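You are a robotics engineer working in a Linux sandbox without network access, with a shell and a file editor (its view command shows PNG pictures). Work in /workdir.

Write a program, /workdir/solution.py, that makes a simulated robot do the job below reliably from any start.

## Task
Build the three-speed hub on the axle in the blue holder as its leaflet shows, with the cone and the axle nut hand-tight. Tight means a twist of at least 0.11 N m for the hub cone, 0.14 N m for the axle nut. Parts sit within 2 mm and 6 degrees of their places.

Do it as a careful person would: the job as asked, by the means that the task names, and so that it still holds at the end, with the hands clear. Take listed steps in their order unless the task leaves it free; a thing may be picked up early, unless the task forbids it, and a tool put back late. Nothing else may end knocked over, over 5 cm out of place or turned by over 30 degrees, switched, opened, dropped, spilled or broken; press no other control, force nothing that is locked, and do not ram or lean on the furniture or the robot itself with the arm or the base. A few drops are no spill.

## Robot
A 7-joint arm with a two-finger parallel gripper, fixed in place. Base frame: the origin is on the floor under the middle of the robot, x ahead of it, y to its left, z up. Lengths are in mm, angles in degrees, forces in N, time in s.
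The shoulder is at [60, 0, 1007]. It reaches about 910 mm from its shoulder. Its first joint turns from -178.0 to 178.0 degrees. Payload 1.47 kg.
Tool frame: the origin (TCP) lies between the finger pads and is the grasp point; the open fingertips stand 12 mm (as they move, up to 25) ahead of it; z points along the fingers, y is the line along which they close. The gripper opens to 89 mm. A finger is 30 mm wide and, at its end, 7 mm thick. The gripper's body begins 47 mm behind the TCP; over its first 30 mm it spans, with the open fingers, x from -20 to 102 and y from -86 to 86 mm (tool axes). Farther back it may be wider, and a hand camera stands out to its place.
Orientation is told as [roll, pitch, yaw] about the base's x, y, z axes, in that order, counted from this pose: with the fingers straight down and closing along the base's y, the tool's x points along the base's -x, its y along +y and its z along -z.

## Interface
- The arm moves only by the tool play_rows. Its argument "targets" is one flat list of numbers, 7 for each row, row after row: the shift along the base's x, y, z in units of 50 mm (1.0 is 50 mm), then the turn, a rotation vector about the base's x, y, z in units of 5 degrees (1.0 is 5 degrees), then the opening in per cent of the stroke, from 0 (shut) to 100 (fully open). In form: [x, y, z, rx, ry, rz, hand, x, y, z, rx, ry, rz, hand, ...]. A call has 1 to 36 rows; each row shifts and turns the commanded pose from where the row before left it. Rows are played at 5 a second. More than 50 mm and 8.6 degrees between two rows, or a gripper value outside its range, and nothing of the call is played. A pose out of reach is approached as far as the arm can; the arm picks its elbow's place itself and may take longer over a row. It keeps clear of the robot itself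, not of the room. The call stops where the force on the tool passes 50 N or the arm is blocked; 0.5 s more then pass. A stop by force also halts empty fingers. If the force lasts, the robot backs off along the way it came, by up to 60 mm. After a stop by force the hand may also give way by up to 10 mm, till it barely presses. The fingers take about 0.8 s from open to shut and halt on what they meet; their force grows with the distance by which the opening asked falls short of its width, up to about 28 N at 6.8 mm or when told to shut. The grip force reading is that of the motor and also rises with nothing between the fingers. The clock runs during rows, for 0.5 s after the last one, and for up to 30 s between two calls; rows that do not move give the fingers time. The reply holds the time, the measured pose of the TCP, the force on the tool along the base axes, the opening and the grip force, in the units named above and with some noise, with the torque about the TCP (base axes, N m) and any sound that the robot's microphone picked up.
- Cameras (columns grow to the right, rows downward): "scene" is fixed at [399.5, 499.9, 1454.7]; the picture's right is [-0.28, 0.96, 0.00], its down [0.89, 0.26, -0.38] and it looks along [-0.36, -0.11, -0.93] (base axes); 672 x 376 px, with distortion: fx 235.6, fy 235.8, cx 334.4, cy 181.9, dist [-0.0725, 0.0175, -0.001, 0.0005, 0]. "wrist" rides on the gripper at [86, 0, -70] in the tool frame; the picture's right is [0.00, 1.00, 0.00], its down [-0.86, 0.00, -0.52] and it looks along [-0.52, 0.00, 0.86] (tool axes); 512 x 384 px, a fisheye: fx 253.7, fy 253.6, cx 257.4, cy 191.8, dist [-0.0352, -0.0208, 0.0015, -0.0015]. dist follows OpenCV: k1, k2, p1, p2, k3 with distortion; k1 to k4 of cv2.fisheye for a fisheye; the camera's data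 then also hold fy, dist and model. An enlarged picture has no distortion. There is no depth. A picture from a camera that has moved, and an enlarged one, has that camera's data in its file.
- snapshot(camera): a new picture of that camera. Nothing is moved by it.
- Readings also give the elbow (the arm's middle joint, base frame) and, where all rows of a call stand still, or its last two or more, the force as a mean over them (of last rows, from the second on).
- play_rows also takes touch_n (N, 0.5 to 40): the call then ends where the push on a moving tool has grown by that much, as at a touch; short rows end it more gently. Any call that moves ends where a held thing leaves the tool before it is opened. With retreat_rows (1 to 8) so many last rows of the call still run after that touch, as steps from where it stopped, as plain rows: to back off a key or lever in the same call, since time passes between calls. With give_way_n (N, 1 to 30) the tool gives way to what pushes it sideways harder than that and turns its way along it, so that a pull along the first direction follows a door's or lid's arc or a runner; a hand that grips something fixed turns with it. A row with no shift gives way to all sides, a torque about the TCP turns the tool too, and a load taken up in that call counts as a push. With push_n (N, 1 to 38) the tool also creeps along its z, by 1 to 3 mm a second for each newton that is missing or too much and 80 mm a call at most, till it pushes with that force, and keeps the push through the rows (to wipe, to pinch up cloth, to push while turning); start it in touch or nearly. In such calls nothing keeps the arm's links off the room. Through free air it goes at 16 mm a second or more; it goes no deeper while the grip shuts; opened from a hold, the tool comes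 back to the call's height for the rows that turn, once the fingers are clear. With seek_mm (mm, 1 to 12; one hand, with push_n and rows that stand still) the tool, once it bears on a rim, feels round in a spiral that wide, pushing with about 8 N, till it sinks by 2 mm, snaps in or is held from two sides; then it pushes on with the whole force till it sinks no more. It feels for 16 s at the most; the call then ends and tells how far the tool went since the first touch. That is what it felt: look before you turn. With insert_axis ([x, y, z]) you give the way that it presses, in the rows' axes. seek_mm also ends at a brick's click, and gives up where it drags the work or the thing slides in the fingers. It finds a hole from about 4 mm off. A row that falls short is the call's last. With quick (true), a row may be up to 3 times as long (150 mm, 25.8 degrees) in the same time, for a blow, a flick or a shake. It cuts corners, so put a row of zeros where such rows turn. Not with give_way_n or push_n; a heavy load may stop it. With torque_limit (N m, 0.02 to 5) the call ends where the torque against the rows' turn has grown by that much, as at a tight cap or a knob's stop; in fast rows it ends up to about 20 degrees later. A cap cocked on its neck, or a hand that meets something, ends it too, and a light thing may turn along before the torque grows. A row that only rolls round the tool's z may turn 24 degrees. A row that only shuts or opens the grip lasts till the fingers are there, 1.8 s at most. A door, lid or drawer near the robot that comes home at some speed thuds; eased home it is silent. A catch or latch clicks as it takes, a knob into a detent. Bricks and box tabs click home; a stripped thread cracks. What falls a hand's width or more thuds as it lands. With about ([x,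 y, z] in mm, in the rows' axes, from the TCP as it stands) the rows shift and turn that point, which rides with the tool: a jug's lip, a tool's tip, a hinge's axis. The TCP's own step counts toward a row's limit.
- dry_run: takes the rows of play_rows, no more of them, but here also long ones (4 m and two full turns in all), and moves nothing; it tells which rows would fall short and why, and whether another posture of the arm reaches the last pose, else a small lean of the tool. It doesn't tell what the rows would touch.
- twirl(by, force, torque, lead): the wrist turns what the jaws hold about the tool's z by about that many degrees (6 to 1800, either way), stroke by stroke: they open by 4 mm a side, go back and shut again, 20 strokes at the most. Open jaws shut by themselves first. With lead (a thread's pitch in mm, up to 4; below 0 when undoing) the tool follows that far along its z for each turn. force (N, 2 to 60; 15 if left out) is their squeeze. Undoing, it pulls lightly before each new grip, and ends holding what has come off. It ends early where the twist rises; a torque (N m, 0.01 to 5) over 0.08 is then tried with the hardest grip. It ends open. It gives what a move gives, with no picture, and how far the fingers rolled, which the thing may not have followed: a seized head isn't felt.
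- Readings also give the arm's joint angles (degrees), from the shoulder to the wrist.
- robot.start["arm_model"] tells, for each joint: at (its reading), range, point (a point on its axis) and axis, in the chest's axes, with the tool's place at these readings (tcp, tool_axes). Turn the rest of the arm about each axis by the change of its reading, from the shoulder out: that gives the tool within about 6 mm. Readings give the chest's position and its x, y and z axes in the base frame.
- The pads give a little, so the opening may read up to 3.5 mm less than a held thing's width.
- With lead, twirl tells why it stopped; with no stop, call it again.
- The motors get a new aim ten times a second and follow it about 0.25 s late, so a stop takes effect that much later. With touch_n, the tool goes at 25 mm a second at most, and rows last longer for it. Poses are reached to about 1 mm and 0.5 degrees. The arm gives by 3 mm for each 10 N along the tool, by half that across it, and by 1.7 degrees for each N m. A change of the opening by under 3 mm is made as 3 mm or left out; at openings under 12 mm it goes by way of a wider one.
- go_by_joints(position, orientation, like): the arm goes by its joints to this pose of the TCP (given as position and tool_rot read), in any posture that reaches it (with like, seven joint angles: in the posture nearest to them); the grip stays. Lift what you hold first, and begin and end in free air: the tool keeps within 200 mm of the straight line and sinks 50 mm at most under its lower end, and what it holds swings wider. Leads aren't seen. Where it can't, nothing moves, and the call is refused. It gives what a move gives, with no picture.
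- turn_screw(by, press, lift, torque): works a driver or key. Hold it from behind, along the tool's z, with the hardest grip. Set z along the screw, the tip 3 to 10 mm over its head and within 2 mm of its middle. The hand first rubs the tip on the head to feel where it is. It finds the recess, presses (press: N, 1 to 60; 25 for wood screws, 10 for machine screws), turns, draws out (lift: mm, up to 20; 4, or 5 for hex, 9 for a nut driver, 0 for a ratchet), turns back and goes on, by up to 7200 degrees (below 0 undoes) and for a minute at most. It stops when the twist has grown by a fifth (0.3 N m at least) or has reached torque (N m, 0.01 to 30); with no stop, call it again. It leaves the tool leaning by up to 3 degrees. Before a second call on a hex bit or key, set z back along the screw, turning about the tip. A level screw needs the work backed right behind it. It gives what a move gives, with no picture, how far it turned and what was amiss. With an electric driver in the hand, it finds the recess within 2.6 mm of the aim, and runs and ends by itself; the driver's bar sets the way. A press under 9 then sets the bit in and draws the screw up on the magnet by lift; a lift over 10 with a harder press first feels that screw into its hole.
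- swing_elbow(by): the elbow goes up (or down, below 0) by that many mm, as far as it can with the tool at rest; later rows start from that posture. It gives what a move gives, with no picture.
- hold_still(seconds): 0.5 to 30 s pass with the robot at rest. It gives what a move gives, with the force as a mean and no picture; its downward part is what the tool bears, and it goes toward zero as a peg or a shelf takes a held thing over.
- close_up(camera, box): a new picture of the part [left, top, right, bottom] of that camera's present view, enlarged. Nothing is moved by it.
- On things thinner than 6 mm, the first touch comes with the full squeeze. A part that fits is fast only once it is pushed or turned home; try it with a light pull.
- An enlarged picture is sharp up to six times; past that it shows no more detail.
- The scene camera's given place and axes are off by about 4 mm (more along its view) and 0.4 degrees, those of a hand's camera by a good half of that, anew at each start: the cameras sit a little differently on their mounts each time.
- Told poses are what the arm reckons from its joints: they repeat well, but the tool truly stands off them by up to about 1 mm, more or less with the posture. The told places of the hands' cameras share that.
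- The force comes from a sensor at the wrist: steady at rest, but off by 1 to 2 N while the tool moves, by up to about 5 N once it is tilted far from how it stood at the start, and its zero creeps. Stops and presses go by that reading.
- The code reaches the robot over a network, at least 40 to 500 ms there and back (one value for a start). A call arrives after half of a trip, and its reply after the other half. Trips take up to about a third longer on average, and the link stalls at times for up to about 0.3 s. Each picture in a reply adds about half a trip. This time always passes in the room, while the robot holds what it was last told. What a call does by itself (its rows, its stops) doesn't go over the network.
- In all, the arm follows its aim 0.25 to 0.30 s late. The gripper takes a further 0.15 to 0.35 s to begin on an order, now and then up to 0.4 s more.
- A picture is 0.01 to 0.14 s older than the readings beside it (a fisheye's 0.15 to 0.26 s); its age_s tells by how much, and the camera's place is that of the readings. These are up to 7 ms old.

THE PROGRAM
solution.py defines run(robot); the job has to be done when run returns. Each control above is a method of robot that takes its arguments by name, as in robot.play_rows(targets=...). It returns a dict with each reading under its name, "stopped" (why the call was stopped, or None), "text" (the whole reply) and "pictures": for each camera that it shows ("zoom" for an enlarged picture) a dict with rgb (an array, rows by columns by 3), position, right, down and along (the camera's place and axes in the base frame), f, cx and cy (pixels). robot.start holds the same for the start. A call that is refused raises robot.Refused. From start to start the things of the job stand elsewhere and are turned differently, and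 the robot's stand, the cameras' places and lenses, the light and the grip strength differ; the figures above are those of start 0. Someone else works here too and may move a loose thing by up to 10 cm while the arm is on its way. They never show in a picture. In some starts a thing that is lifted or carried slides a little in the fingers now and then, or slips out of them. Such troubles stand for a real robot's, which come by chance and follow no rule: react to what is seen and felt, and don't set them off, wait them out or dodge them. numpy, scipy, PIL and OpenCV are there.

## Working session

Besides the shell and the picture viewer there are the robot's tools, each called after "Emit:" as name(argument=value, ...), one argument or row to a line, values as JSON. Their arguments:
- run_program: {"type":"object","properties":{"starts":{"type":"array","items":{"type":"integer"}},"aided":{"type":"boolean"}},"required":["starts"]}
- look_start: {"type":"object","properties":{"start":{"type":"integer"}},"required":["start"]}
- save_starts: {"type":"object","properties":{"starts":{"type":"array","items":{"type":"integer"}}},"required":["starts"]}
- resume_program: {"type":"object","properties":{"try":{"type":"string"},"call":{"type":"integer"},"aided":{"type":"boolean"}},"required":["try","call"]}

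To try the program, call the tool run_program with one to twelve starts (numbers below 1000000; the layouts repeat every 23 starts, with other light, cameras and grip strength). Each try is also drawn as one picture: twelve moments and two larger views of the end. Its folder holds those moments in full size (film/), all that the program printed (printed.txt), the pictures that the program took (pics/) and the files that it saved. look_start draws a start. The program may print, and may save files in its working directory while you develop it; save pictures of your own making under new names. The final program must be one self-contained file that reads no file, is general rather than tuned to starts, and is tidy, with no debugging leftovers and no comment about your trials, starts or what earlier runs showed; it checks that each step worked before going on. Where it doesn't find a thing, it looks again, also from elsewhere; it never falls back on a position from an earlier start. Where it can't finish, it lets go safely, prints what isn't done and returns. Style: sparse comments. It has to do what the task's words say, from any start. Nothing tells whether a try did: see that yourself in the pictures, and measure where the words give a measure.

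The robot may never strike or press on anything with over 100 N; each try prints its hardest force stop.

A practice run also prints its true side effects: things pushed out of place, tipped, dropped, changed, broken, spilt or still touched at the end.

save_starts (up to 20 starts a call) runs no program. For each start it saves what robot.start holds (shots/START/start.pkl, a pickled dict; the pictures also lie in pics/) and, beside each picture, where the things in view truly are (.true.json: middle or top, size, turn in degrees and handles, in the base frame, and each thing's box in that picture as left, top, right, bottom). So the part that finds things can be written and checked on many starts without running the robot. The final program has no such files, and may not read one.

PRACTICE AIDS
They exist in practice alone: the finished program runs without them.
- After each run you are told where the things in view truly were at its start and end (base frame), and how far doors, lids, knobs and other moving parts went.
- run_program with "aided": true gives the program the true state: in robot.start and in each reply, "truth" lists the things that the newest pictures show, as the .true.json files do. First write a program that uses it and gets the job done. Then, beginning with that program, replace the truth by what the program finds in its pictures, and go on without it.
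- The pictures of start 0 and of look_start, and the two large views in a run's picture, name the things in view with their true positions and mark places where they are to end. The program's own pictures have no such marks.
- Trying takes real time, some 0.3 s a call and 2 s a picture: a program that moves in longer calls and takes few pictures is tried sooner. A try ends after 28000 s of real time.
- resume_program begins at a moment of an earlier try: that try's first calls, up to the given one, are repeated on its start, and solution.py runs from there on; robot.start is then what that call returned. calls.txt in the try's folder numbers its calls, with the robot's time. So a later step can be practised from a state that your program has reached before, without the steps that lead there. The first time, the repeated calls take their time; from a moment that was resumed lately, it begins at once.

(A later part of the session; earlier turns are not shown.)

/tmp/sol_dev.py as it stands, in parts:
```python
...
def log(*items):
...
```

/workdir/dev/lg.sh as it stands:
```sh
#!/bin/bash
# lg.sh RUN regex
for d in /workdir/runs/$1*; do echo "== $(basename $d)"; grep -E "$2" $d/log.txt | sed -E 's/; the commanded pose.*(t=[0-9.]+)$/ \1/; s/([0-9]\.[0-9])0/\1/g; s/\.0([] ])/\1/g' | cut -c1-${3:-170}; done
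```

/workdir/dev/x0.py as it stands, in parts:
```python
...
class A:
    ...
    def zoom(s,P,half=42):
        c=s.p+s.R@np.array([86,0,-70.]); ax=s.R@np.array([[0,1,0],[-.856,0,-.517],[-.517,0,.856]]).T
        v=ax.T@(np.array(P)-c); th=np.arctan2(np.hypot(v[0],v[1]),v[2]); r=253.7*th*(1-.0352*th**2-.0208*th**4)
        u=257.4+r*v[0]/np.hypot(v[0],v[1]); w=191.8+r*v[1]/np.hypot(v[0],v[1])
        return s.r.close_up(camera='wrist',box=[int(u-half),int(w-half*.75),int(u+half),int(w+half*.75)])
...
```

Emit:
run_program(
  starts=[58,59,60,61,62,63,64,65,66,67,68,29],
)

```text
start 58: the program ran to its end; ended at 1095 s after 550 calls; force stops 0; side effects: none; picture: runs/046_start58/film.png
truly, at the start (base frame, mm): small ball cage middle [464.0, 547.0, 761.0], turned -87.0 degrees; sprocket driver middle [595.0, 429.0, 753.0], turned 107.0 degrees; large ball cage middle [696.0, 400.0, 743.0], turned -125.0 degrees; ball ring middle [712.0, 238.0, 747.0], turned 20.0 degrees; clutch sleeve middle [584.0, 204.0, 745.0], turned -131.0 degrees; sliding clutch middle [543.0, 130.0, 744.0], turned 20.0 degrees; planet carrier middle [523.0, 655.0, 751.0], turned -89.0 degrees; sun gear middle [719.0, 468.0, 744.0], turned 116.0 degrees; planet gear middle [450.0, 138.0, 744.0], turned 165.0 degrees; planet gear middle [511.0, 37.0, 744.0], turned -101.0 degrees; gear ring middle [513.0, 251.0, 746.0], turned -142.0 degrees; carrier cover middle [547.0, 335.0, 745.0], turned -13.0 degrees; thrust washer middle [469.0, 455.0, 760.0], turned -87.0 degrees; hub shell middle [689.0, 38.0, 774.0], turned -82.0 degrees; small ball cage middle [466.0, 501.0, 761.0], turned -87.0 degrees; lock washer middle [472.0, 409.0, 760.0], turned -87.0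 degrees
truly, at the end (base frame, mm): sprocket driver middle [640.0, 286.0, 795.0], turned 92.0 degrees; ball ring middle [640.0, 286.0, 799.0], turned 6.0 degrees; hub shell middle [641.0, 286.0, 835.0], turned -59.0 degrees; small ball cage middle [640.0, 285.0, 862.0], turned -122.0 degrees; lock washer middle [640.0, 286.0, 878.0], turned 16.0 degrees; hub cone middle [640.0, 285.0, 869.0], turned -139.0 degrees; axle nut middle [640.0, 285.0, 883.0], turned 82.0 degrees; hub leaflet middle [890.0, 270.0, 873.0], turned -93.0 degrees; long peg board middle [468.0, 478.0, 751.0], turned -87.0 degrees
The hub cone stands a twist of 0.24 N m.
The axle nut stands a twist of 0.26 N m.
The hub is built; the cone and the axle nut are tight.

start 59: the program ran to its end; ended at 1438 s after 622 calls; force stops 0; side effects: none; picture: runs/046_start59/film.png
truly, at the start (base frame, mm): small ball cage middle [476.0, 386.0, 761.0], turned -82.0 degrees; sprocket driver middle [638.0, 443.0, 753.0], turned -18.0 degrees; large ball cage middle [553.0, 63.0, 743.0], turned 81.0 degrees; ball ring middle [713.0, 169.0, 747.0], turned -110.0 degrees; clutch sleeve middle [452.0, 196.0, 745.0], turned -50.0 degrees; sliding clutch middle [513.0, -1.0, 744.0], turned -152.0 degrees; planet carrier middle [742.0, 423.0, 751.0], turned -104.0 degrees; sun gear middle [589.0, 191.0, 744.0], turned -116.0 degrees; planet gear middle [750.0, 100.0, 744.0], turned 64.0 degrees; planet gear middle [466.0, 156.0, 744.0], turned -41.0 degrees; gear ring middle [532.0, 172.0, 746.0], turned -91.0 degrees; carrier cover middle [590.0, -17.0, 745.0], turned -122.0 degrees; thrust washer middle [488.0, 295.0, 760.0], turned -82.0 degrees; hub shell middle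 [725.0, -67.0, 774.0], turned -65.0 degrees; small ball cage middle [482.0, 340.0, 761.0], turned -82.0 degrees; lock washer middle [495.0, 249.0, 760.0], turned -82.0 degrees
truly, at the end (base frame, mm): sprocket driver middle [640.0, 185.0, 795.0], turned -39.0 degrees; ball ring middle [640.0, 185.0, 799.0], turned -116.0 degrees; hub shell middle [640.0, 185.0, 835.0], turned -41.0 degrees; small ball cage middle [640.0, 185.0, 862.0], turned -124.0 degrees; lock washer middle [640.0, 186.0, 878.0], turned -135.0 degrees; hub cone middle [640.0, 185.0, 869.0], turned -60.0 degrees; axle nut middle [640.0, 185.0, 883.0], turned 1.0 degrees; hub leaflet middle [900.0, 146.0, 873.0], turned -90.0 degrees; long peg board middle [485.0, 318.0, 751.0], turned -82.0 degrees
large ball cage: the fingers did not close on the part
ball ring: the part slipped from the fingers
The hub cone stands a twist of 0.17 N m.
The axle nut stands a twist of 0.30 N m.
The hub is built; the cone and the axle nut are tight.

start 60: the program ran to its end; ended at 1195 s after 609 calls; force stops 0; side effects: none; picture: runs/046_start60/film.png
truly, at the start (base frame, mm): small ball cage middle [598.0, -374.0, 761.0], turned 173.0 degrees; sprocket driver middle [535.0, -493.0, 753.0], turned -127.0 degrees; large ball cage middle [427.0, -448.0, 743.0], turned -65.0 degrees; ball ring middle [503.0, -619.0, 747.0], turned 114.0 degrees; clutch sleeve middle [404.0, -655.0, 745.0], turned 50.0 degrees; sliding clutch middle [289.0, -349.0, 744.0], turned -28.0 degrees; planet carrier middle [651.0, -569.0, 751.0], turned -139.0 degrees; sun gear middle [337.0, -414.0, 744.0], turned 146.0 degrees; planet gear middle [65.0, -600.0, 744.0], turned 64.0 degrees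; planet gear middle [387.0, -384.0, 744.0], turned -110.0 degrees; planet gear middle [272.0, -658.0, 744.0], turned 121.0 degrees; gear ring middle [142.0, -602.0, 746.0], turned -150.0 degrees; carrier cover middle [56.0, -533.0, 745.0], turned 63.0 degrees; thrust washer middle [507.0, -362.0, 760.0], turned 173.0 degrees; hub shell middle [174.0, -503.0, 774.0], turned -27.0 degrees; small ball cage middle [552.0, -368.0, 761.0], turned 173.0 degrees
truly, at the end (base frame, mm): sprocket driver middle [335.0, -540.0, 795.0], turned -144.0 degrees; hub shell middle [335.0, -540.0, 835.0], turned -13.0 degrees; small ball cage middle [335.0, -540.0, 862.0], turned 145.0 degrees; lock washer middle [336.0, -540.0, 878.0], turned 126.0 degrees; hub cone middle [335.0, -540.0, 869.0], turned -143.0 degrees; axle nut middle [335.0, -540.0, 883.0], turned -20.0 degrees; hub leaflet middle [335.0, -789.0, 873.0], turned 180.0 degrees; long peg board middle [529.0, -365.0, 751.0], turned 173.0 degrees
sprocket driver: the part has shifted in the fingers
sprocket driver: the part has shifted in the fingers
large ball cage: the part has shifted in the fingers
sun gear: the part is not where it was
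The hub cone stands a twist of 0.20 N m.
The axle nut stands a twist of 0.32 N m.
The hub is built; the cone and the axle nut are tight.

start 61: the program ran to its end; ended at 1220 s after 525 calls; force stops 0; side effects: none; picture: runs/046_start61/film.png
truly, at the start (base frame, mm): small ball cage middle [302.0, 338.0, 761.0], turned -43.0 degrees; sprocket driver middle [417.0, 394.0, 753.0], turned 136.0 degrees; large ball cage middle [506.0, 458.0, 743.0], turned 146.0 degrees; ball ring middle [372.0, 540.0, 747.0], turned -45.0 degrees; clutch sleeve middle [203.0, 371.0, 745.0], turned -81.0 degrees; sliding clutch middle [533.0, 387.0, 744.0], turned -2.0 degrees; planet carrier middle [525.0, 134.0, 751.0], turned -134.0 degrees; sun gear middle [302.0, 451.0, 744.0], turned 86.0 degrees; planet gear middle [590.0, 352.0, 744.0], turned -171.0 degrees; planet gear middle [597.0, 16.0, 744.0], turned 13.0 degrees; planet gear middle [758.0, 83.0, 744.0], turned 0.0 degrees; gear ring middle [657.0, 304.0, 746.0], turned -65.0 degrees; carrier cover middle [723.0, 30.0, 745.0], turned -134.0 degrees; thrust washer middle [369.0, 275.0, 760.0], turned -43.0 degrees; hub shell middle [723.0, 226.0, 774.0], turned -133.0 degrees; small ball cage middle [335.0, 307.0, 761.0], turned -43.0 degrees
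truly, at the end (base frame, mm): sprocket driver middle [569.0, 265.0, 795.0], turned 116.0 degrees; ball ring middle [569.0, 266.0, 799.0], turned -68.0 degrees; hub shell middle [570.0, 266.0, 835.0], turned -124.0 degrees; small ball cage middle [569.0, 266.0, 862.0], turned -16.0 degrees; lock washer middle [570.0, 266.0, 878.0], turned -124.0 degrees; hub cone middle [569.0, 265.0, 869.0], turned 35.0 degrees; axle nut middle [569.0, 265.0, 883.0], turned 76.0 degrees; hub leaflet middle [738.0, 453.0, 873.0], turned -45.0 degrees; long peg board middle [352.0, 291.0, 751.0], turned -43.0 degrees
sprocket driver: the part has shifted in the fingers
The hub cone stands a twist of 0.20 N m.
The axle nut stands a twist of 0.29 N m.
The hub is built; the cone and the axle nut are tight.

start 62: the program ran to its end; ended at 1192 s after 619 calls; force stops 0; side effects: none; picture: runs/046_start62/film.png
truly, at the start (base frame, mm): small ball cage middle [163.0, 464.0, 761.0], turned -74.0 degrees; sprocket driver middle [249.0, 608.0, 753.0], turned 46.0 degrees; large ball cage middle [327.0, 412.0, 743.0], turned -98.0 degrees; ball ring middle [274.0, 479.0, 747.0], turned 52.0 degrees; clutch sleeve middle [381.0, 667.0, 745.0], turned -39.0 degrees; sliding clutch middle [326.0, 312.0, 744.0], turned 111.0 degrees; planet carrier middle [528.0, 359.0, 751.0], turned -27.0 degrees; sun gear middle [446.0, 441.0, 744.0], turned 125.0 degrees; planet gear middle [460.0, 58.0, 744.0], turned -72.0 degrees; planet gear middle [335.0, 190.0, 744.0], turned 9.0 degrees; gear ring middle [569.0, 231.0, 746.0], turned -27.0 degrees; carrier cover middle [443.0, 171.0, 745.0], turned -75.0 degrees; thrust washer middle [188.0, 375.0, 760.0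], turned -74.0 degrees; hub shell middle [599.0, 33.0, 774.0], turned -81.0 degrees; small ball cage middle [175.0, 420.0, 761.0], turned -74.0 degrees; lock washer middle [200.0, 331.0, 760.0], turned -74.0 degrees
truly, at the end (base frame, mm): sprocket driver middle [428.0, 336.0, 795.0], turned 15.0 degrees; hub shell middle [429.0, 336.0, 835.0], turned -42.0 degrees; small ball cage middle [428.0, 336.0, 862.0], turned -106.0 degrees; lock washer middle [428.0, 335.0, 878.0], turned -151.0 degrees; hub cone middle [428.0, 336.0, 869.0], turned 125.0 degrees; axle nut middle [428.0, 336.0, 883.0], turned 32.0 degrees; hub leaflet middle [585.0, 515.0, 873.0], turned -47.0 degrees; long peg board middle [181.0, 397.0, 751.0], turned -74.0 degrees
clutch sleeve: the fingers did not close on the part
carrier cover: the part has shifted in the fingers
The hub cone stands a twist of 0.20 N m.
The axle nut stands a twist of 0.25 N m.
The hub is built; the cone and the axle nut are tight.

start 63: the program ran to its end; ended at 1213 s after 558 calls; force stops 0; side effects: none; picture: runs/046_start63/film.png
truly, at the start (base frame, mm): small ball cage middle [520.0, -353.0, 761.0], turned 178.0 degrees; sprocket driver middle [681.0, -461.0, 753.0], turned 23.0 degrees; large ball cage middle [347.0, -427.0, 743.0], turned -33.0 degrees; ball ring middle [497.0, -621.0, 747.0], turned 131.0 degrees; clutch sleeve middle [286.0, -470.0, 745.0], turned -17.0 degrees; sliding clutch middle [295.0, -625.0, 744.0], turned -49.0 degrees; planet carrier middle [634.0, -629.0, 751.0], turned -51.0 degrees; sun gear middle [440.0, -457.0, 744.0], turned 7.0 degrees; planet gear middle [238.0, -576.0, 744.0], turned 8.0 degrees; planet gear middle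 [431.0, -603.0, 744.0], turned -9.0 degrees; planet gear middle [194.0, -363.0, 744.0], turned 51.0 degrees; gear ring middle [223.0, -485.0, 746.0], turned -35.0 degrees; carrier cover middle [178.0, -617.0, 745.0], turned 79.0 degrees; thrust washer middle [428.0, -349.0, 760.0], turned 178.0 degrees; hub shell middle [97.0, -422.0, 774.0], turned 72.0 degrees; small ball cage middle [474.0, -351.0, 761.0], turned 178.0 degrees
truly, at the end (base frame, mm): sprocket driver middle [335.0, -540.0, 795.0], turned -1.0 degrees; hub shell middle [335.0, -540.0, 835.0], turned 94.0 degrees; small ball cage middle [335.0, -540.0, 862.0], turned 155.0 degrees; lock washer middle [336.0, -540.0, 878.0], turned -148.0 degrees; hub cone middle [335.0, -540.0, 869.0], turned -159.0 degrees; axle nut middle [335.0, -540.0, 883.0], turned 174.0 degrees; hub leaflet middle [359.0, -791.0, 873.0], turned -179.0 degrees; long peg board middle [451.0, -350.0, 751.0], turned 178.0 degrees
clutch sleeve: the fingers did not close on the part
The hub cone stands a twist of 0.18 N m.
The axle nut stands a twist of 0.29 N m.
The hub is built; the cone and the axle nut are tight.

start 64: the program ran to its end; ended at 1401 s after 592 calls; force stops 0; side effects: none; picture: runs/046_start64/film.png
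truly, at the start (base frame, mm): small ball cage middle [361.0, 166.0, 761.0], turned -48.0 degrees; sprocket driver middle [614.0, 400.0, 753.0], turned -157.0 degrees; large ball cage middle [517.0, 291.0, 743.0], turned -169.0 degrees; ball ring middle [597.0, -14.0, 747.0], turned 118.0 degrees; clutch sleeve middle [614.0, 279.0, 745.0], turned 92.0 degrees; sliding clutch middle [559.0, 208.0, 744.0], turned -178.0 degrees; planet carrier middle [491.0, 158.0, 751.0], turned -9.0 degrees; sun gear middle [544.0, 52.0, 744.0], turned -54.0 degrees; planet gear middle [686.0, 189.0, 744.0], turned -123.0 degrees; gear ring middle [629.0, -97.0, 746.0], turned 145.0 degrees; carrier cover middle [780.0, 77.0, 745.0], turned -14.0 degrees; thrust washer middle [423.0, 98.0, 760.0], turned -48.0 degrees; hub shell middle [803.0, -54.0, 774.0], turned 58.0 degrees; small ball cage middle [392.0, 132.0, 761.0], turned -48.0 degrees; lock washer middle [454.0, 64.0, 760.0], turned -48.0 degrees; hub cone middle [712.0, -213.0, 747.0], turned -175.0 degrees
truly, at the end (base frame, mm): small ball cage middle [639.0, 124.0, 862.0], turned -25.0 degrees; sprocket driver middle [640.0, 124.0, 795.0], turned 140.0 degrees; ball ring middle [639.0, 124.0, 799.0], turned 142.0 degrees; hub shell middle [639.0, 124.0, 835.0], turned 74.0 degrees; lock washer middle [640.0, 124.0, 878.0], turned -77.0 degrees; hub cone middle [640.0, 124.0, 869.0], turned -145.0 degrees; axle nut middle [640.0, 124.0, 883.0], turned 8.0 degrees; hub leaflet middle [844.0, 227.0, 873.0], turned -44.0 degrees; long peg board middle [407.0, 115.0, 751.0], turned -48.0 degrees
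clutch sleeve: the part is not where it was
The hub cone stands a twist of 0.17 N m.
The axle nut stands a twist of 0.30 N m.
The hub is built; the cone and the axle nut are tight.

start 65: the program ran to its end; ended at 1373 s after 604 calls; force stops 0; side effects: none; picture: runs/046_start65/film.png
truly, at the start (base frame, mm): small ball cage middle [627.0, 136.0, 761.0], turned -127.0 degrees; sprocket driver middle [775.0, 118.0, 753.0], turned -117.0 degrees; large ball cage middle [758.0, -124.0, 743.0], turned -158.0 degrees; ball ring middle [431.0, -46.0, 747.0], turned -34.0 degrees; clutch sleeve middle [632.0, -283.0, 745.0], turned -90.0 degrees; sliding clutch middle [463.0, -279.0, 744.0], turned 149.0 degrees; planet carrier middle [660.0, -73.0, 751.0], turned -8.0 degrees; planet gear middle [281.0, -266.0, 744.0], turned -117.0 degrees; planet gear middle [543.0, -297.0, 744.0], turned 109.0 degrees; gear ring middle [480.0, -117.0, 746.0], turned 168.0 degrees; carrier cover middle [412.0, -173.0, 745.0], turned 67.0 degrees; thrust washer middle [572.0, 62.0, 760.0], turned -127.0 degrees; hub shell middle [485.0, -393.0, 774.0], turned -55.0 degrees; small ball cage middle [600.0, 99.0, 761.0], turned -127.0 degrees; hub cone middle [341.0, -214.0, 747.0], turned -67.0 degrees; axle nut middle [360.0, -325.0, 744.0], turned -51.0 degrees
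truly, at the end (base frame, mm): sprocket driver middle [583.0, -180.0, 795.0], turned -137.0 degrees; ball ring middle [583.0, -181.0, 799.0], turned -57.0 degrees; hub shell middle [584.0, -181.0, 835.0], turned -31.0 degrees; small ball cage middle [584.0, -181.0, 862.0], turned -165.0 degrees; lock washer middle [583.0, -181.0, 878.0], turned 59.0 degrees; hub cone middle [583.0, -180.0, 869.0], turned -49.0 degrees; axle nut middle [583.0, -180.0, 883.0], turned -90.0 degrees; hub leaflet middle [724.0, -389.0, 873.0], turned -133.0 degrees; long peg board middle [586.0, 81.0, 751.0], turned -126.0 degrees
sprocket driver: the part has shifted in the fingers
planet carrier: the part slipped from the fingers
The hub cone stands a twist of 0.17 N m.
The axle nut stands a twist of 0.23 N m.
The hub is built; the cone and the axle nut are tight.

start 66: the program ran to its end; ended at 1222 s after 548 calls; force stops 0; side effects: none; picture: runs/046_start66/film.png
truly, at the start (base frame, mm): small ball cage middle [414.0, 273.0, 761.0], turned -83.0 degrees; sprocket driver middle [496.0, 369.0, 753.0], turned 118.0 degrees; large ball cage middle [632.0, 16.0, 743.0], turned -144.0 degrees; ball ring middle [519.0, 218.0, 747.0], turned -177.0 degrees; sliding clutch middle [611.0, 171.0, 744.0], turned 8.0 degrees; planet carrier middle [465.0, 35.0, 751.0], turned 59.0 degrees; sun gear middle [426.0, -25.0, 744.0], turned 100.0 degrees; planet gear middle [341.0, -139.0, 744.0], turned 125.0 degrees; planet gear middle [356.0, 103.0, 744.0], turned -171.0 degrees; gear ring middle [428.0, -189.0, 746.0], turned 117.0 degrees; carrier cover middle [475.0, -72.0, 745.0], turned 88.0 degrees; thrust washer middle [424.0, 181.0, 760.0],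 turned -83.0 degrees; hub shell middle [574.0, -83.0, 774.0], turned 112.0 degrees; small ball cage middle [419.0, 227.0, 761.0], turned -83.0 degrees; lock washer middle [429.0, 136.0, 760.0], turned -83.0 degrees; hub cone middle [541.0, -240.0, 747.0], turned -170.0 degrees
truly, at the end (base frame, mm): sprocket driver middle [540.0, 35.0, 795.0], turned 86.0 degrees; hub shell middle [540.0, 35.0, 835.0], turned 125.0 degrees; small ball cage middle [540.0, 35.0, 862.0], turned -141.0 degrees; lock washer middle [540.0, 35.0, 878.0], turned -145.0 degrees; hub cone middle [540.0, 35.0, 869.0], turned -140.0 degrees; axle nut middle [540.0, 35.0, 883.0], turned -62.0 degrees; hub leaflet middle [789.0, 35.0, 873.0], turned -90.0 degrees; long peg board middle [422.0, 204.0, 751.0], turned -83.0 degrees
planet gear: the part has shifted in the fingers
The hub cone stands a twist of 0.18 N m.
The axle nut stands a twist of 0.27 N m.
The hub is built; the cone and the axle nut are tight.

start 67: the program ran to its end; ended at 1133 s after 603 calls; force stops 0; side effects: none; picture: runs/046_start67/film.png
truly, at the start (base frame, mm): small ball cage middle [590.0, 94.0, 761.0], turned -117.0 degrees; sprocket driver middle [479.0, -124.0, 753.0], turned -135.0 degrees; large ball cage middle [773.0, -103.0, 743.0], turned 68.0 degrees; ball ring middle [643.0, -81.0, 747.0], turned 105.0 degrees; clutch sleeve middle [861.0, 48.0, 745.0], turned 108.0 degrees; sliding clutch middle [744.0, 68.0, 744.0], turned -12.0 degrees; planet carrier middle [797.0, -13.0, 751.0], turned 18.0 degrees; sun gear middle [679.0, -141.0, 744.0], turned -93.0 degrees; planet gear middle [408.0, -167.0, 744.0], turned 174.0 degrees; planet gear middle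 [441.0, -210.0, 744.0], turned 2.0 degrees; planet gear middle [380.0, -200.0, 744.0], turned -105.0 degrees; gear ring middle [340.0, -137.0, 746.0], turned 52.0 degrees; carrier cover middle [571.0, -306.0, 745.0], turned 126.0 degrees; thrust washer middle [548.0, 12.0, 760.0], turned -117.0 degrees; hub shell middle [472.0, -390.0, 774.0], turned -54.0 degrees; small ball cage middle [569.0, 53.0, 761.0], turned -117.0 degrees
truly, at the end (base frame, mm): sprocket driver middle [584.0, -180.0, 795.0], turned -148.0 degrees; ball ring middle [584.0, -181.0, 799.0], turned 83.0 degrees; hub shell middle [584.0, -181.0, 835.0], turned -29.0 degrees; small ball cage middle [584.0, -181.0, 862.0], turned -163.0 degrees; lock washer middle [584.0, -181.0, 878.0], turned 30.0 degrees; hub cone middle [583.0, -180.0, 869.0], turned 80.0 degrees; axle nut middle [583.0, -180.0, 883.0], turned 101.0 degrees; hub leaflet middle [757.0, -362.0, 873.0], turned -134.0 degrees; long peg board middle [559.0, 32.0, 751.0], turned -117.0 degrees
The hub cone stands a twist of 0.15 N m.
The axle nut stands a twist of 0.22 N m.
The hub is built; the cone and the axle nut are tight.

start 68: the program ran to its end; ended at 1195 s after 562 calls; force stops 0; side effects: none; picture: runs/046_start68/film.png
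truly, at the start (base frame, mm): small ball cage middle [392.0, 215.0, 761.0], turned -42.0 degrees; sprocket driver middle [279.0, 259.0, 753.0], turned -122.0 degrees; large ball cage middle [638.0, 224.0, 743.0], turned -13.0 degrees; ball ring middle [567.0, 301.0, 747.0], turned 103.0 degrees; sliding clutch middle [447.0, 27.0, 744.0], turned 136.0 degrees; planet carrier middle [415.0, 337.0, 751.0], turned 150.0 degrees; sun gear middle [570.0, 71.0, 744.0], turned 86.0 degrees; planet gear middle [707.0, 195.0, 744.0], turned -44.0 degrees; planet gear middle [816.0, 108.0, 744.0], turned -94.0 degrees; planet gear middle [584.0, -109.0, 744.0], turned -6.0 degrees; gear ring middle [674.0, -149.0, 746.0], turned -55.0 degrees; carrier cover middle [576.0, 6.0, 745.0], turned -52.0 degrees; thrust washer middle [460.0, 152.0, 760.0], turned -42.0 degrees; hub shell middle [680.0, -1.0, 774.0], turned -137.0 degrees; small ball cage middle [426.0, 183.0, 761.0], turned -42.0 degrees; hub cone middle [517.0, 53.0, 747.0], turned -107.0 degrees
truly, at the end (base frame, mm): small ball cage middle [640.0, 124.0, 862.0], turned -25.0 degrees; sprocket driver middle [640.0, 123.0, 795.0], turned -158.0 degrees; ball ring middle [641.0, 123.0, 799.0], turned 75.0 degrees; hub shell middle [641.0, 124.0, 835.0], turned -125.0 degrees; lock washer middle [640.0, 124.0, 878.0], turned -123.0 degrees; hub cone middle [640.0, 124.0, 869.0], turned -71.0 degrees; axle nut middle [640.0, 124.0, 883.0], turned 177.0 degrees; hub leaflet middle [830.0, 284.0, 873.0], turned -44.0 degrees; long peg board middle [443.0, 168.0, 751.0], turned -43.0 degrees
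The hub cone stands a twist of 0.18 N m.
The axle nut stands a twist of 0.32 N m.
The hub is built; the cone and the axle nut are tight.

start 29: the program ran to its end; ended at 1087 s after 535 calls; force stops 0; side effects: none; picture: runs/046_start29/film.png
truly, at the start (base frame, mm): small ball cage middle [362.0, 403.0, 761.0], turned -94.0 degrees; sprocket driver middle [494.0, 493.0, 753.0], turned 12.0 degrees; large ball cage middle [386.0, 193.0, 743.0], turned -82.0 degrees; ball ring middle [539.0, 315.0, 747.0], turned 139.0 degrees; clutch sleeve middle [483.0, 54.0, 745.0], turned 73.0 degrees; sliding clutch middle [636.0, 466.0, 744.0], turned -93.0 degrees; planet carrier middle [385.0, 478.0, 751.0], turned 64.0 degrees; sun gear middle [619.0, 271.0, 744.0], turned -4.0 degrees; planet gear middle [465.0, 121.0, 744.0], turned -59.0 degrees; planet gear middle [459.0, 219.0, 744.0], turned -132.0 degrees; planet gear middle [332.0, 104.0, 744.0], turned -125.0 degrees; gear ring middle [468.0, -28.0, 746.0], turned 75.0 degrees; carrier cover middle [408.0, 103.0, 745.0], turned -130.0 degrees; thrust washer middle [355.0, 311.0, 760.0], turned -94.0 degrees; hub shell middle [576.0, -72.0, 774.0], turned -136.0 degrees; small ball cage middle [358.0, 357.0, 761.0], turned -94.0 degrees
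truly, at the end (base frame, mm): sprocket driver middle [540.0, 186.0, 795.0], turned -16.0 degrees; ball ring middle [540.0, 186.0, 799.0], turned 116.0 degrees; hub shell middle [540.0, 185.0, 835.0], turned -107.0 degrees; small ball cage middle [540.0, 185.0, 862.0], turned -121.0 degrees; lock washer middle [540.0, 185.0, 878.0], turned -136.0 degrees; hub cone middle [540.0, 185.0, 869.0], turned -116.0 degrees; axle nut middle [540.0, 185.0, 883.0], turned -157.0 degrees; hub leaflet middle [769.0, 227.0, 873.0], turned -90.0 degrees; long peg board middle [357.0, 334.0, 751.0], turned -94.0 degrees
The hub cone stands a twist of 0.20 N m.
The axle nut stands a twist of 0.26 N m.
The hub is built; the cone and the axle nut are tight.
```

```bash
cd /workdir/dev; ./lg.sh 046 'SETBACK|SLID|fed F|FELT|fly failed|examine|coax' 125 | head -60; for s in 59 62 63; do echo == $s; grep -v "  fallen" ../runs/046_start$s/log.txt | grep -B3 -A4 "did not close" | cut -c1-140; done
```

```text
== 046_start29
SLID 0.42 [-0.74 0.44 0.74] [0.49 -0.28 -1.59] planet gear 0.4 [-0.13 0.2 -0]
== 046_start58
SLID 0.46 [-2.86 -0.19 3.15] [0.05 0.35 0.14] planet gear 0.43 [0.26 -0.15 0]
== 046_start59
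SETBACK the fingers did not close on the part [-89 -119.76 28.7] 32.3 None t=256.4
examine [639.24 86.39 742.27] [639.05 86.42 740.3 0 0 0]
SETBACK the part slipped from the fingers [67.81 14.54 98] 45.2 stopped in row 4: the held thing left the tool t=344.6
examine [715.19 167.91 747.8] [715.04 168.47 740.3 0 0 0]
== 046_start60
SLID 0.58 [0.61 0.1 4.7] [0.39 -0.55 0.14] sprocket driver 0.26 [3.72 -0.07 0.01]
SETBACK the part has shifted in the fingers [-39.87 79.15 201.32] 29.6 None t=126.3
SLID 0.57 [0.39 0.54 4.89] [0.38 -0.17 0.69] sprocket driver 0.25 [4.87 0.04 0.02]
SETBACK the part has shifted in the fingers [-40.98 78.75 201.32] 29.6 None t=149.8
SLID 0.75 [-2.74 -0.07 3.23] [0 2.37 -2.41] large ball cage 0.51 [0.05 -0.34 0.04]
SETBACK the part has shifted in the fingers [18.43 72.21 190.76] 43.7 None t=206.3
SETBACK the part is not where it was [1.05 126.18 66.6] 39.6 None t=443.6
examine [365.14 -460.92 744.9] [365.37 -460.96 740.4 7.2 0 0]
SLID 0.38 [-3.5 -0.42 3.2] [-0.09 -0.24 0.32] planet gear 0.35 [-0.38 -0.43 0]
== 046_start61
SLID 0.53 [1.7 -0.14 -0.37] [-0.31 0.16 0.35] sprocket driver 0.53 [1.54 -0.03 0]
SETBACK the part has shifted in the fingers [-77.16 -40.72 202.23] 30 None t=175.7
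== 046_start62
SETBACK the fingers did not close on the part [-54.36 331.25 29.8] 3.6 None t=250.4
examine [347.98 759.54 745.9] [348.56 758.54 740.4 0 0 0]
SLID 0.43 [-2.31 -0.25 2.21] [0.27 0.24 0.02] planet gear 0.4 [-0.25 -0.27 0]
SLID 0.64 [1.13 -0.1 2.01] [-1.38 0.89 1.05] carrier cover 0.6 [2.73 0.04 0.01]
SETBACK the part has shifted in the fingers [-64.12 -33.04 191.79] 19.5 None t=602.6
== 046_start63
SETBACK the fingers did not close on the part [-50.56 69.38 25.5] 3.6 None t=292.9
examine [379.96 -446.8 746.1] [379.98 -446.64 740.6 0 0 0]
SLID 0.41 [-1.86 -0.03 2.48] [0 -0.3 -0.37] planet gear 0.36 [0.49 -0.07 -0]
== 046_start64
SETBACK the part is not where it was [-26.84 154.58 65.59] 39.1 None t=282.2
examine [594.91 335.14 745.3] [595.53 335.28 739.8 0 0 0]
SLID 0.46 [-1.23 -0.1 1.69] [0.19 -0.05 -0.26] planet gear 0.44 [0.38 -0.12 0]
SLID 0.46 [-1.83 -0.03 2.18] [-0.42 -0.86 1.48] planet gear 0.46 [0.46 0.17 -0]
== 046_start65
examine [479.88 -116.48 751] [479.54 -116.97 740 -0.56 0 0]
SLID 0.34 [0.48 0.03 1.87] [0.65 -0.2 1.03] sprocket driver 0.27 [2.43 -0.03 0]
SETBACK the part has shifted in the fingers [-86.57 -17.11 201.64] 30 None t=195.4
SETBACK the part slipped from the fingers [19.32 98.36 106] 38 stopped in row 5: the held thing left the tool t=448.7
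examine [648.6 -71.55 750.88] [648.36 -72.83 740 20.02 0 0]
SLID 0.42 [-2.2 -0.19 2.43] [0.26 0.05 -0.13] planet gear 0.4 [0.15 -0.21 0]
SLID 0.4 [-0.82 -0.06 1.42] [-0.37 -0.01 0.67] planet gear 0.39 [0.61 0.01 -0]
== 046_start66
SLID 0.38 [-2.43 0.12 4.36] [0.27 -0 1.33] planet gear 0.32 [2.03 0.34 0]
SETBACK the part has shifted in the fingers [-21.65 -69.32 189.38] 13.5 None t=474.1
SLID 0.44 [-3.01 0.07 3.28] [0.01 0.63 -0.91] planet gear 0.38 [0.12 0.09 0]
== 046_start67
SLID 0.41 [-0.18 -0.19 0.64] [-0.53 0.61 0.11] planet gear 0.39 [0.42 -0.1 0]
== 046_start68
== 59
STEP 2 large ball cage t=240.8
near large ball cage 0.77 [553.21 62.62 740.30 0.00 0.00 0.00] [-8 19 28 128 -72 47 128]
down [-0.12 -0.74 -0.19] None [0.30 -0.20 -0.20]
SETBACK the fingers did not close on the part [-89.00 -119.76 28.70] 32.30 None t=256.4
examine [639.24 86.39 742.27] [639.05 86.42 740.30 0.00 0.00 0.00]
near large ball cage 0.77 [638.74 86.63 740.30 0.00 0.00 0.00] [-53 61 63 100 -18 47 -82]
down [-0.05 0.16 0.01] None [0.10 0.00 0.30]
shut 43.90 27.50 [0.10 -0.40 0.80] 0.74 [-15.07 -0.09 24.40] t 291.50
== 62
STEP 4 clutch sleeve t=235.5
near clutch sleeve 0.77 [381.71 668.07 740.40 0.00 0.00 0.00] [74 67 10 50 -68 73 112]
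down [-0.40 -0.32 0.16] None [0.40 -0.70 -0.10]
SETBACK the fingers did not close on the part [-54.36 331.25 29.80] 3.60 None t=250.4
examine [347.98 759.54 745.90] [348.56 758.54 740.40 0.00 0.00 0.00]
near clutch sleeve 0.75 [347.38 758.72 740.40 0.00 0.00 0.00] [50 69 38 54 -50 38 21]
down [-0.19 0.23 0.15] None [0.40 -0.70 0.70]
shut 14.90 25.90 [0.30 -0.70 0.80] 0.70 [-13.15 0.15 27.46] t 275.70
== 63
STEP 4 clutch sleeve t=281.6
near clutch sleeve 0.76 [286.47 -469.27 740.60 0.00 0.00 0.00] [-70 22 6 115 -4 41 22]
down [-0.47 -0.23 -0.67] None [0.00 -0.40 0.20]
SETBACK the fingers did not close on the part [-50.56 69.38 25.50] 3.60 None t=292.9
examine [379.96 -446.80 746.10] [379.98 -446.64 740.60 0.00 0.00 0.00]
near clutch sleeve 0.76 [379.65 -447.27 740.60 0.00 0.00 0.00] [-78 29 26 108 -17 46 -68]
down [-0.55 -0.33 -0.07] None [-0.20 -0.30 0.30]
shut 14.80 28.10 [-0.10 -0.30 0.20] 0.68 [0.15 0.10 24.99] t 320.10
```

```bash
cd /workdir/runs; for r in 036 044 046; do echo $r; for d in ${r}_*; do printf "%s/%s " $(grep -c ^touch $d/log.txt) $(grep ^tip $d/log.txt | awk '$2<0.4' | wc -l); done; echo; for d in ${r}_*; do sed -n '/STEP 1 /,/STEP 2 /p' $d/log.txt | grep ^sight | head -1 | cut -d' ' -f2-5 | tr '\n' ';'; done; echo; done
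```

```text
036
14/0 4/0 1/0 3/2 1/0 2/0 2/0 4/0 3/0 7/0 
0.55 0.47 [0.40 0.06;0.51 0.44 [-0.02 -0.02;0.53 0.47 [0.26 0.02;0.52 0.46 [0.04 -0.37;0.56 0.45 [-0.14 0.27;0.50 0.49 [1.16 -0.14;0.52 0.46 [0.04 -0.10;0.55 0.46 [0.29 -0.43;0.52 0.43 [0.42 0.10;0.51 0.45 [-0.43 0.28;
044
20/1 1/0 2/0 3/0 3/0 1/0 3/0 4/0 5/0 14/0 1/0 4/0 
0.51 0.47 [0.38 -0.13;0.52 0.44 [0.08 -0.04;0.49 0.45 [0.07 -0.01;0.54 0.48 [0.14 -0.38;0.54 0.48 [0.08 -0.76;0.50 0.46 [0.46 0.10;0.52 0.47 [0.20 -0.33;0.54 0.46 [-0.06 -0.15;0.49 0.45 [0.05 -0.07;0.54 0.49 [-0.02 -0.33;0.54 0.49 [0.43 -0.02;0.55 0.48 [0.38 -0.03;
046
6/0 4/0 5/0 3/0 1/0 16/0 3/0 1/0 8/0 3/0 10/0 8/3 
0.54 0.48 [0.15 -0.31;0.53 0.47 [0.25 0.02;0.49 0.48 [0.49 0.38;0.26 0.48 [3.72 -0.07;0.53 0.48 [1.54 -0.03;0.52 0.51 [0.92 0.12;0.54 0.46 [0.08 -0.03;0.51 0.46 [-0.08 -0.10;0.27 0.46 [2.43 -0.03;0.55 0.46 [0.33 -0.10;0.52 0.45 [0.54 -0.16;0.50 0.47 [0.15 -0.12;
```

```bash
cd /workdir/runs; python3 - <<'E'
import glob,re,collections,numpy as np
for r in ('036','044','046'):
    c=collections.Counter(); n=collections.Counter(); tips=[]; sc=[]; fed=collections.defaultdict(list)
    for d in sorted(glob.glob(r+'_*')):
        name=None; k=0
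        for l in open(d+'/log.txt'):
            if l.startswith('STEP'): name=' '.join(l.split()[1:-1]).replace('small ball ','').replace(' gear','')
            if l.startswith('touch'): k+=1
            if l.startswith('fed'):
                if k: fed[name].append(k)
                k=0
            if l.startswith('tip'):
                v=list(map(float,re.findall(r'-?\d+\.\d+',l))); sc.append(v[0]); tips.append(np.hypot(v[1],v[2]))
    print(r,'tip score',np.percentile(sc,[1,10,50]).round(2),'off',np.percentile(tips,[50,90,99]).round(2))
    print('  ','; '.join(f"{k}:{','.join(map(str,v))}" for k,v in sorted(fed.items(),key=lambda x:int(x[0].split()[0]))))
E
grep -v "  fallen" 046_start62/log.txt | grep -E "^(STEP|touch|fed|tip)" | grep -B2 -A1 touch | cut -c1-90 | head -60
```

```text
036 tip score [0.4  0.49 0.6 ] off [0.45 1.31 1.9 ]
   1 sprocket driver:1,1,1,1,1; 2 large ball cage:1,1,1; 6 planet carrier:1,1,3,2; 9 planet:3,4,3,3,3; 13 thrust washer:1,1; 16 hub cone:1,1,1; 17 lock washer:3; 18 axle nut:1,1
044 tip score [0.43 0.54 0.63] off [0.28 0.63 1.15]
   1 sprocket driver:1,1,1,1,1,1; 2 large ball cage:1; 3 ball ring:1,1; 4 clutch sleeve:1; 5 sliding clutch:1; 6 planet carrier:3,1,1,3,2; 7 sun:1; 9 planet:1; 10 planet:1; 12 carrier cover:1,1,1; 13 thrust washer:1,2,1,1,1; 14 hub shell:1; 16 hub cone:2,1,2; 17 lock washer:3,3,4,1,4,3,4
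046 tip score [0.4  0.52 0.63] off [0.29 0.77 1.37]
   1 sprocket driver:1,1,1,1,2,1; 2 large ball cage:1,1; 3 ball ring:1; 4 clutch sleeve:1,1,1,1; 5 sliding clutch:1,1,1; 6 planet carrier:1,1,1,5,1,3,3,1; 7 sun:2,1,1; 13 thrust washer:2,1; 16 hub cone:1,2,1,1,2,2,2; 17 lock washer:1,1,1,4,1,5,1; 18 axle nut:1,2
STEP 4 clutch sleeve t=235.5
tip 0.72 [0.37 0.01]
touch 69.50 -2.30 [0.20 -0.20 0.00]
fed True [0.00 -0.13 79.06] [-0.22 -0.19] 10.76 [0.80 -0.30 0.10] t 316.70
--
STEP 6 planet carrier t=360.5
tip 0.63 [0.48 -0.27]
touch 63.98 0.00 [0.10 0.70 3.40]
touch 62.88 0.10 [-3.30 -1.00 3.20]
touch 62.28 0.00 [-3.20 -1.30 3.00]
touch 60.98 -0.80 [-0.60 -0.40 0.30]
touch 29.78 -1.60 [-0.20 -0.40 0.20]
fed True [-1.46 -0.80 86.38] [-1.76 -0.48] -0.32 [0.70 -0.10 -0.30] t 415.10
STEP 7 sun gear t=419.4
tip 0.73 [0.65 0.09]
touch 40.58 -0.20 [-1.60 -1.30 3.10]
fed True [-0.57 0.08 108.91] [-0.91 -0.03] 16.31 [0.90 -0.80 -0.10] t 447.70
--
STEP 13 thrust washer t=642.9
tip 0.72 [0.37 -0.02]
touch 37.77 -0.40 [-2.20 -0.70 2.50]
touch 37.17 -0.80 [-2.10 -0.50 3.00]
fed True [-1.04 -0.18 112.67] [-1.39 -0.15] -0.03 [1.30 0.00 0.50] t 676.50
--
STEP 16 hub cone t=744.7
tip 0.63 [0.23 -0.08]
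touch 24.91 -0.20 [-1.30 -1.50 4.10]
touch 23.91 -1.40 [-0.40 -0.40 0.50]
fed True [-1.01 -0.55 125.06] [-1.26 -0.45] -0.14 [0.20 0.40 -1.00] t 797.60
STEP 17 lock washer t=918.3
tip 0.64 [-0.03 -0.32]
touch 9.80 0.00 [-0.80 0.60 3.10]
touch 9.60 -0.30 [-1.90 -1.90 3.10]
touch 9.00 -0.30 [-2.10 -2.00 3.30]
touch 8.10 -1.70 [0.20 -0.20 0.40]
fed True [-0.71 -0.87 141.45] [-0.72 -0.55] 5.15 [1.10 -0.50 0.30] t 951.20
STEP 18 axle nut t=955.0
tip 0.67 [0.28 -0.31]
touch 4.73 -2.50 [-2.00 -0.30 -0.10]
fed True [-1.14 -0.28 145.13] [-1.43 0.01] -0.07 [-1.20 -0.60 0.10] t 980.20
```

```bash
cd /workdir/runs; python3 - <<'E'
import glob,re,collections,numpy as np
T=collections.defaultdict(list)
for d in sorted(glob.glob('044_*')+glob.glob('046_*')):
    last={}
    for l in open(d+'/log.txt'):
        if l.startswith('STEP'): name=' '.join(l.split()[1:-1])
        if l.startswith('inspect'): last[name]=list(map(float,re.findall(r'-?\d+\.\d+',l)))
    for k,v in last.items(): T[k].append(v)
for k,v in T.items():
    v=np.array(v); print('%-20s n%d score>=%.2f side<=%.1f dz %.1f..%.1f lean<=%.1f'%(k,len(v),v[:,0].min(),np.hypot(v[:,2],v[:,3]).max(),v[:,4].min(),v[:,4].max(),np.hypot(v[:,6],v[:,7]).max()))
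E
grep -l "inspect.*\[\[\[" */log.txt | tail -3; f=$(grep -l "inspect.*\[\[\[" */log.txt | xargs grep -c inspect | sort -t: -k2 -n | tail -1 | cut -d: -f1); echo $f; grep ^mount $f | cut -c1-110; grep ^inspect $f | sed -E 's/ [0-9.]+ [0-9.]+ \[[^]]*\]//' | cut -c9-140 | head -24
```

```text
0 small ball cage    n24 score>=0.76 side<=0.8 dz -0.5..0.7 lean<=1.1
1 sprocket driver    n24 score>=0.56 side<=1.1 dz -0.7..0.5 lean<=0.4
2 large ball cage    n24 score>=0.57 side<=1.2 dz -1.0..0.7 lean<=1.1
3 ball ring          n24 score>=0.58 side<=1.4 dz -0.8..0.5 lean<=0.7
4 clutch sleeve      n24 score>=0.68 side<=0.9 dz -0.2..0.7 lean<=0.6
5 sliding clutch     n24 score>=0.54 side<=1.2 dz -0.5..0.2 lean<=2.3
6 planet carrier     n24 score>=0.55 side<=0.8 dz -0.8..1.2 lean<=1.5
7 sun gear           n24 score>=0.32 side<=1.2 dz -0.6..0.1 lean<=0.7
8 planet gear        n24 score>=0.32 side<=1.1 dz -0.0..1.2 lean<=1.8
9 planet gear        n24 score>=0.33 side<=1.6 dz 0.0..0.9 lean<=1.6
10 planet gear       n24 score>=0.33 side<=1.0 dz 0.2..1.0 lean<=1.7
11 gear ring         n24 score>=0.47 side<=1.2 dz -0.4..1.1 lean<=1.1
12 carrier cover     n24 score>=0.60 side<=1.3 dz -0.0..1.2 lean<=0.4
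13 thrust washer     n24 score>=0.68 side<=0.7 dz -0.4..0.8 lean<=1.1
14 hub shell         n24 score>=0.50 side<=1.7 dz -0.1..0.7 lean<=0.5
15 small ball cage   n24 score>=0.44 side<=1.9 dz -1.6..0.1 lean<=4.0
16 hub cone          n24 score>=0.47 side<=1.1 dz -0.8..0.6 lean<=2.3
17 lock washer       n24 score>=0.60 side<=1.2 dz -0.2..0.9 lean<=2.0
18 axle nut          n24 score>=0.37 side<=1.5 dz -0.2..0.9 lean<=2.4
027_start2/log.txt
027_start6/log.txt
029_start6/log.txt
027_start2/log.txt
mount [2.96 -1.97 4.43 -0.04 -0.46 0.31] [710.44 54.38 741.30 44.60 0.06 -0.03] [0.73 0.74 0.74 0.50 0.72]
small ball cage [[[710.00 53.00 788.00] -42.00 0] [[480.00 45.00 761.00] -53.00 0]]
sprocket driver [[[710.00 53.00 795.00] -126.00 0]]
large ball cage [[[711.00 53.00 798.00] 70.00 0]]
ball ring [[[711.00 53.00 799.00] 91.00 0]]
clutch sleeve [[[711.00 53.00 813.00] 102.00 0]]
sliding clutch [[[711.00 53.00 823.00] 95.00 0]]
planet carrier [[[711.00 53.00 838.00] -148.00 0]]
sun gear [[[710.00 53.00 838.00] 147.00 0]]
planet gear [[[726.00 53.00 838.00] -62.00 0]]
planet gear [[[703.00 65.00 838.00] -148.00 0]]
planet gear [[[704.00 39.00 838.00] -74.00 0]]
gear ring [[[710.00 53.00 836.00] 11.00 0]]
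carrier cover [[[710.00 53.00 848.00] 91.00 0]]
thrust washer [[[710.00 53.00 854.00] -9.00 0]]
hub shell [[[710.00 53.00 835.00] -101.00 0]]
small ball cage [[[710.00 53.00 788.00] -42.00 0] [[710.00 53.00 862.00] -54.00 0]]
hub cone [[[711.00 53.00 872.00] 24.00 0]]
hub cone [[[711.00 53.00 870.00] 25.00 0]]
lock washer [[[710.00 53.00 878.00] -45.00 0]]
axle nut [[[706.00 -97.00 744.00] 82.00 0]]
axle nut [[[706.00 -97.00 744.00] 82.00 0]]
axle nut [[[706.00 -97.00 744.00] 82.00 0]]
axle nut [[[706.00 -97.00 744.00] 81.00 0]]
axle nut [[[707.00 -97.00 744.00] 82.00 0]]
```

View /workdir/runs/046_start62/film.png

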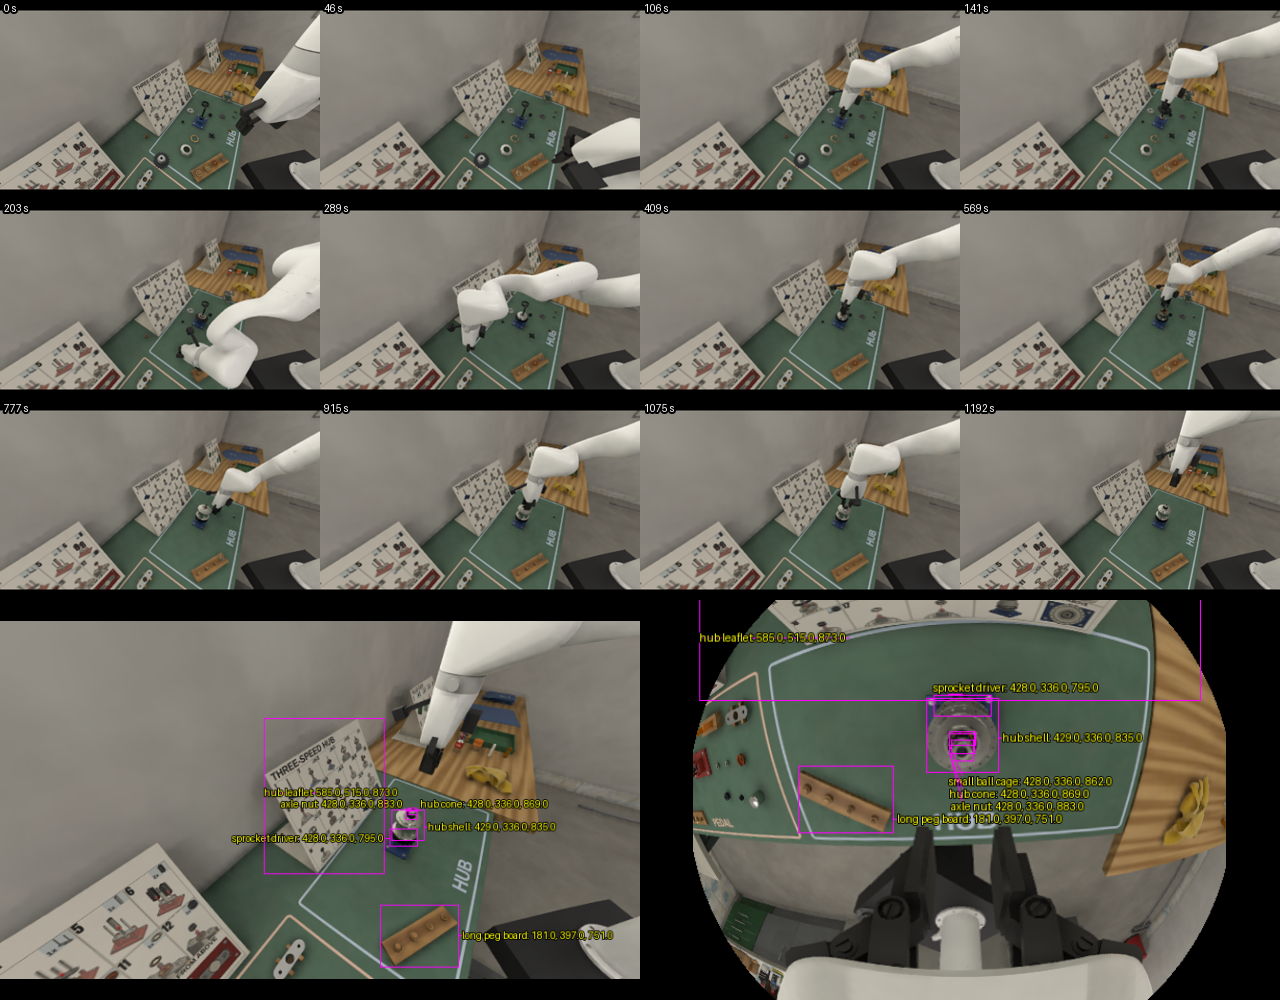

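```bash
cd /workdir/dev; python3 final.py; grep -n "log(\|open(\|pickle\|truth\|print(\|#" ../solution.py | cut -c1-150; for d in ../runs/00[1-4]*; do echo $d $(ls $d/pics | grep -c png); done; ls ../runs/001*/pics ../runs/002*/pics | grep png | tr '\n' ' '
```

```text
1774 lines
64:# ---- Shapes ----
215:# Colour, the ring that it shows (inner, outer, z), least agreement of edges and of colour.
235:# Width at which it is held; heights over its foot of the fingers' lowest corner and of their edge at the grip.
254:# Width and height of the rim by which a fallen part is held, where that is not the middle of its usual hold.
290:# ---- Pictures ----
352:        return np.log(smooth + 20)
505:# ---- Arm ----
718:# ---- Finding things ----
722:# The job's share of the mat, counted from the holder: to the back (front edge) and to the left (both ends).
765:    ratio = np.log((cv2.GaussianBlur(rgb.astype(np.float32), (0, 0), 0.8) + 2) / np.float32(mat + 2))
954:# ---- The bench ----
1215:# ---- Handling ----
1344:            # Only the corners of the pads reach low enough for a washer that lies flat.
1450:# ---- Building ----
1452:# The leaflet's order: part, height of its foot when seated, lowest height for the fingertips.
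1461:# These are too wide to be guided by the axle, so a leaning hand takes them all the way down beside it.
1463:# A planet goes in a little wide of its pin's circle, or it may catch on the sun gear's edge.
1466:# Twist that counts as tight and the one aimed for; how far over its seat the thread stops the part.
1686:                print(f"The {part.name} stands a twist of {twist:.2f} N m.")
1725:                print(f"{name}: {setback}")
1740:                    print(f"{part.name}: {setback}")
1763:            print(f"While letting go: {trouble}")
1770:        print("The hub is built; the cone and the axle nut are tight.")
1774:        print(f"Stopped: {trouble}. Not fitted: {', '.join(undone) or 'nothing'}.")
../runs/002_start0 2
../runs/004_start4 10
000_scene.png 000_wrist.png ls: cannot access '../runs/001*/pics': No such file or directory
```

```bash
cd /workdir/dev; python3 final.py /tmp/fin.py; cmp /tmp/fin.py ../solution.py && echo same; ls ../runs | head -8 | tr '\n' ' '; ls ../runs/004_start4/pics | grep png | tr '\n' ' '; python3 - <<'E'
import cv2,glob,numpy as np
fs=sorted(glob.glob('/workdir/runs/004_start4/pics/*zoom.png'))+sorted(glob.glob('/workdir/runs/005*/pics/*zoom.png'))[:8]
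ims=[cv2.resize(cv2.imread(f),(200,200)) for f in fs][:16]
ims+=[ims[0]*0]*(-len(ims)%8)
cv2.imwrite('/tmp/a.png',np.vstack([np.hstack(ims[i:i+8]) for i in range(0,len(ims),8)])); print([f[14:] for f in fs])
E
```

```text
1774 lines
same
002_start0 004_start4 005_start6 006_start6 007_start6 008_start6 009_start6 010_start0 000_scene.png 000_wrist.png 001_zoom.png 002_zoom.png 003_zoom.png 004_zoom.png 005_zoom.png 006_zoom.png 007_zoom.png 008_zoom.png ['004_start4/pics/001_zoom.png', '004_start4/pics/002_zoom.png', '004_start4/pics/003_zoom.png', '004_start4/pics/004_zoom.png', '004_start4/pics/005_zoom.png', '004_start4/pics/006_zoom.png', '004_start4/pics/007_zoom.png', '004_start4/pics/008_zoom.png', '005_start6/pics/003_zoom.png', '005_start6/pics/004_zoom.png', '005_start6/pics/005_zoom.png']
```

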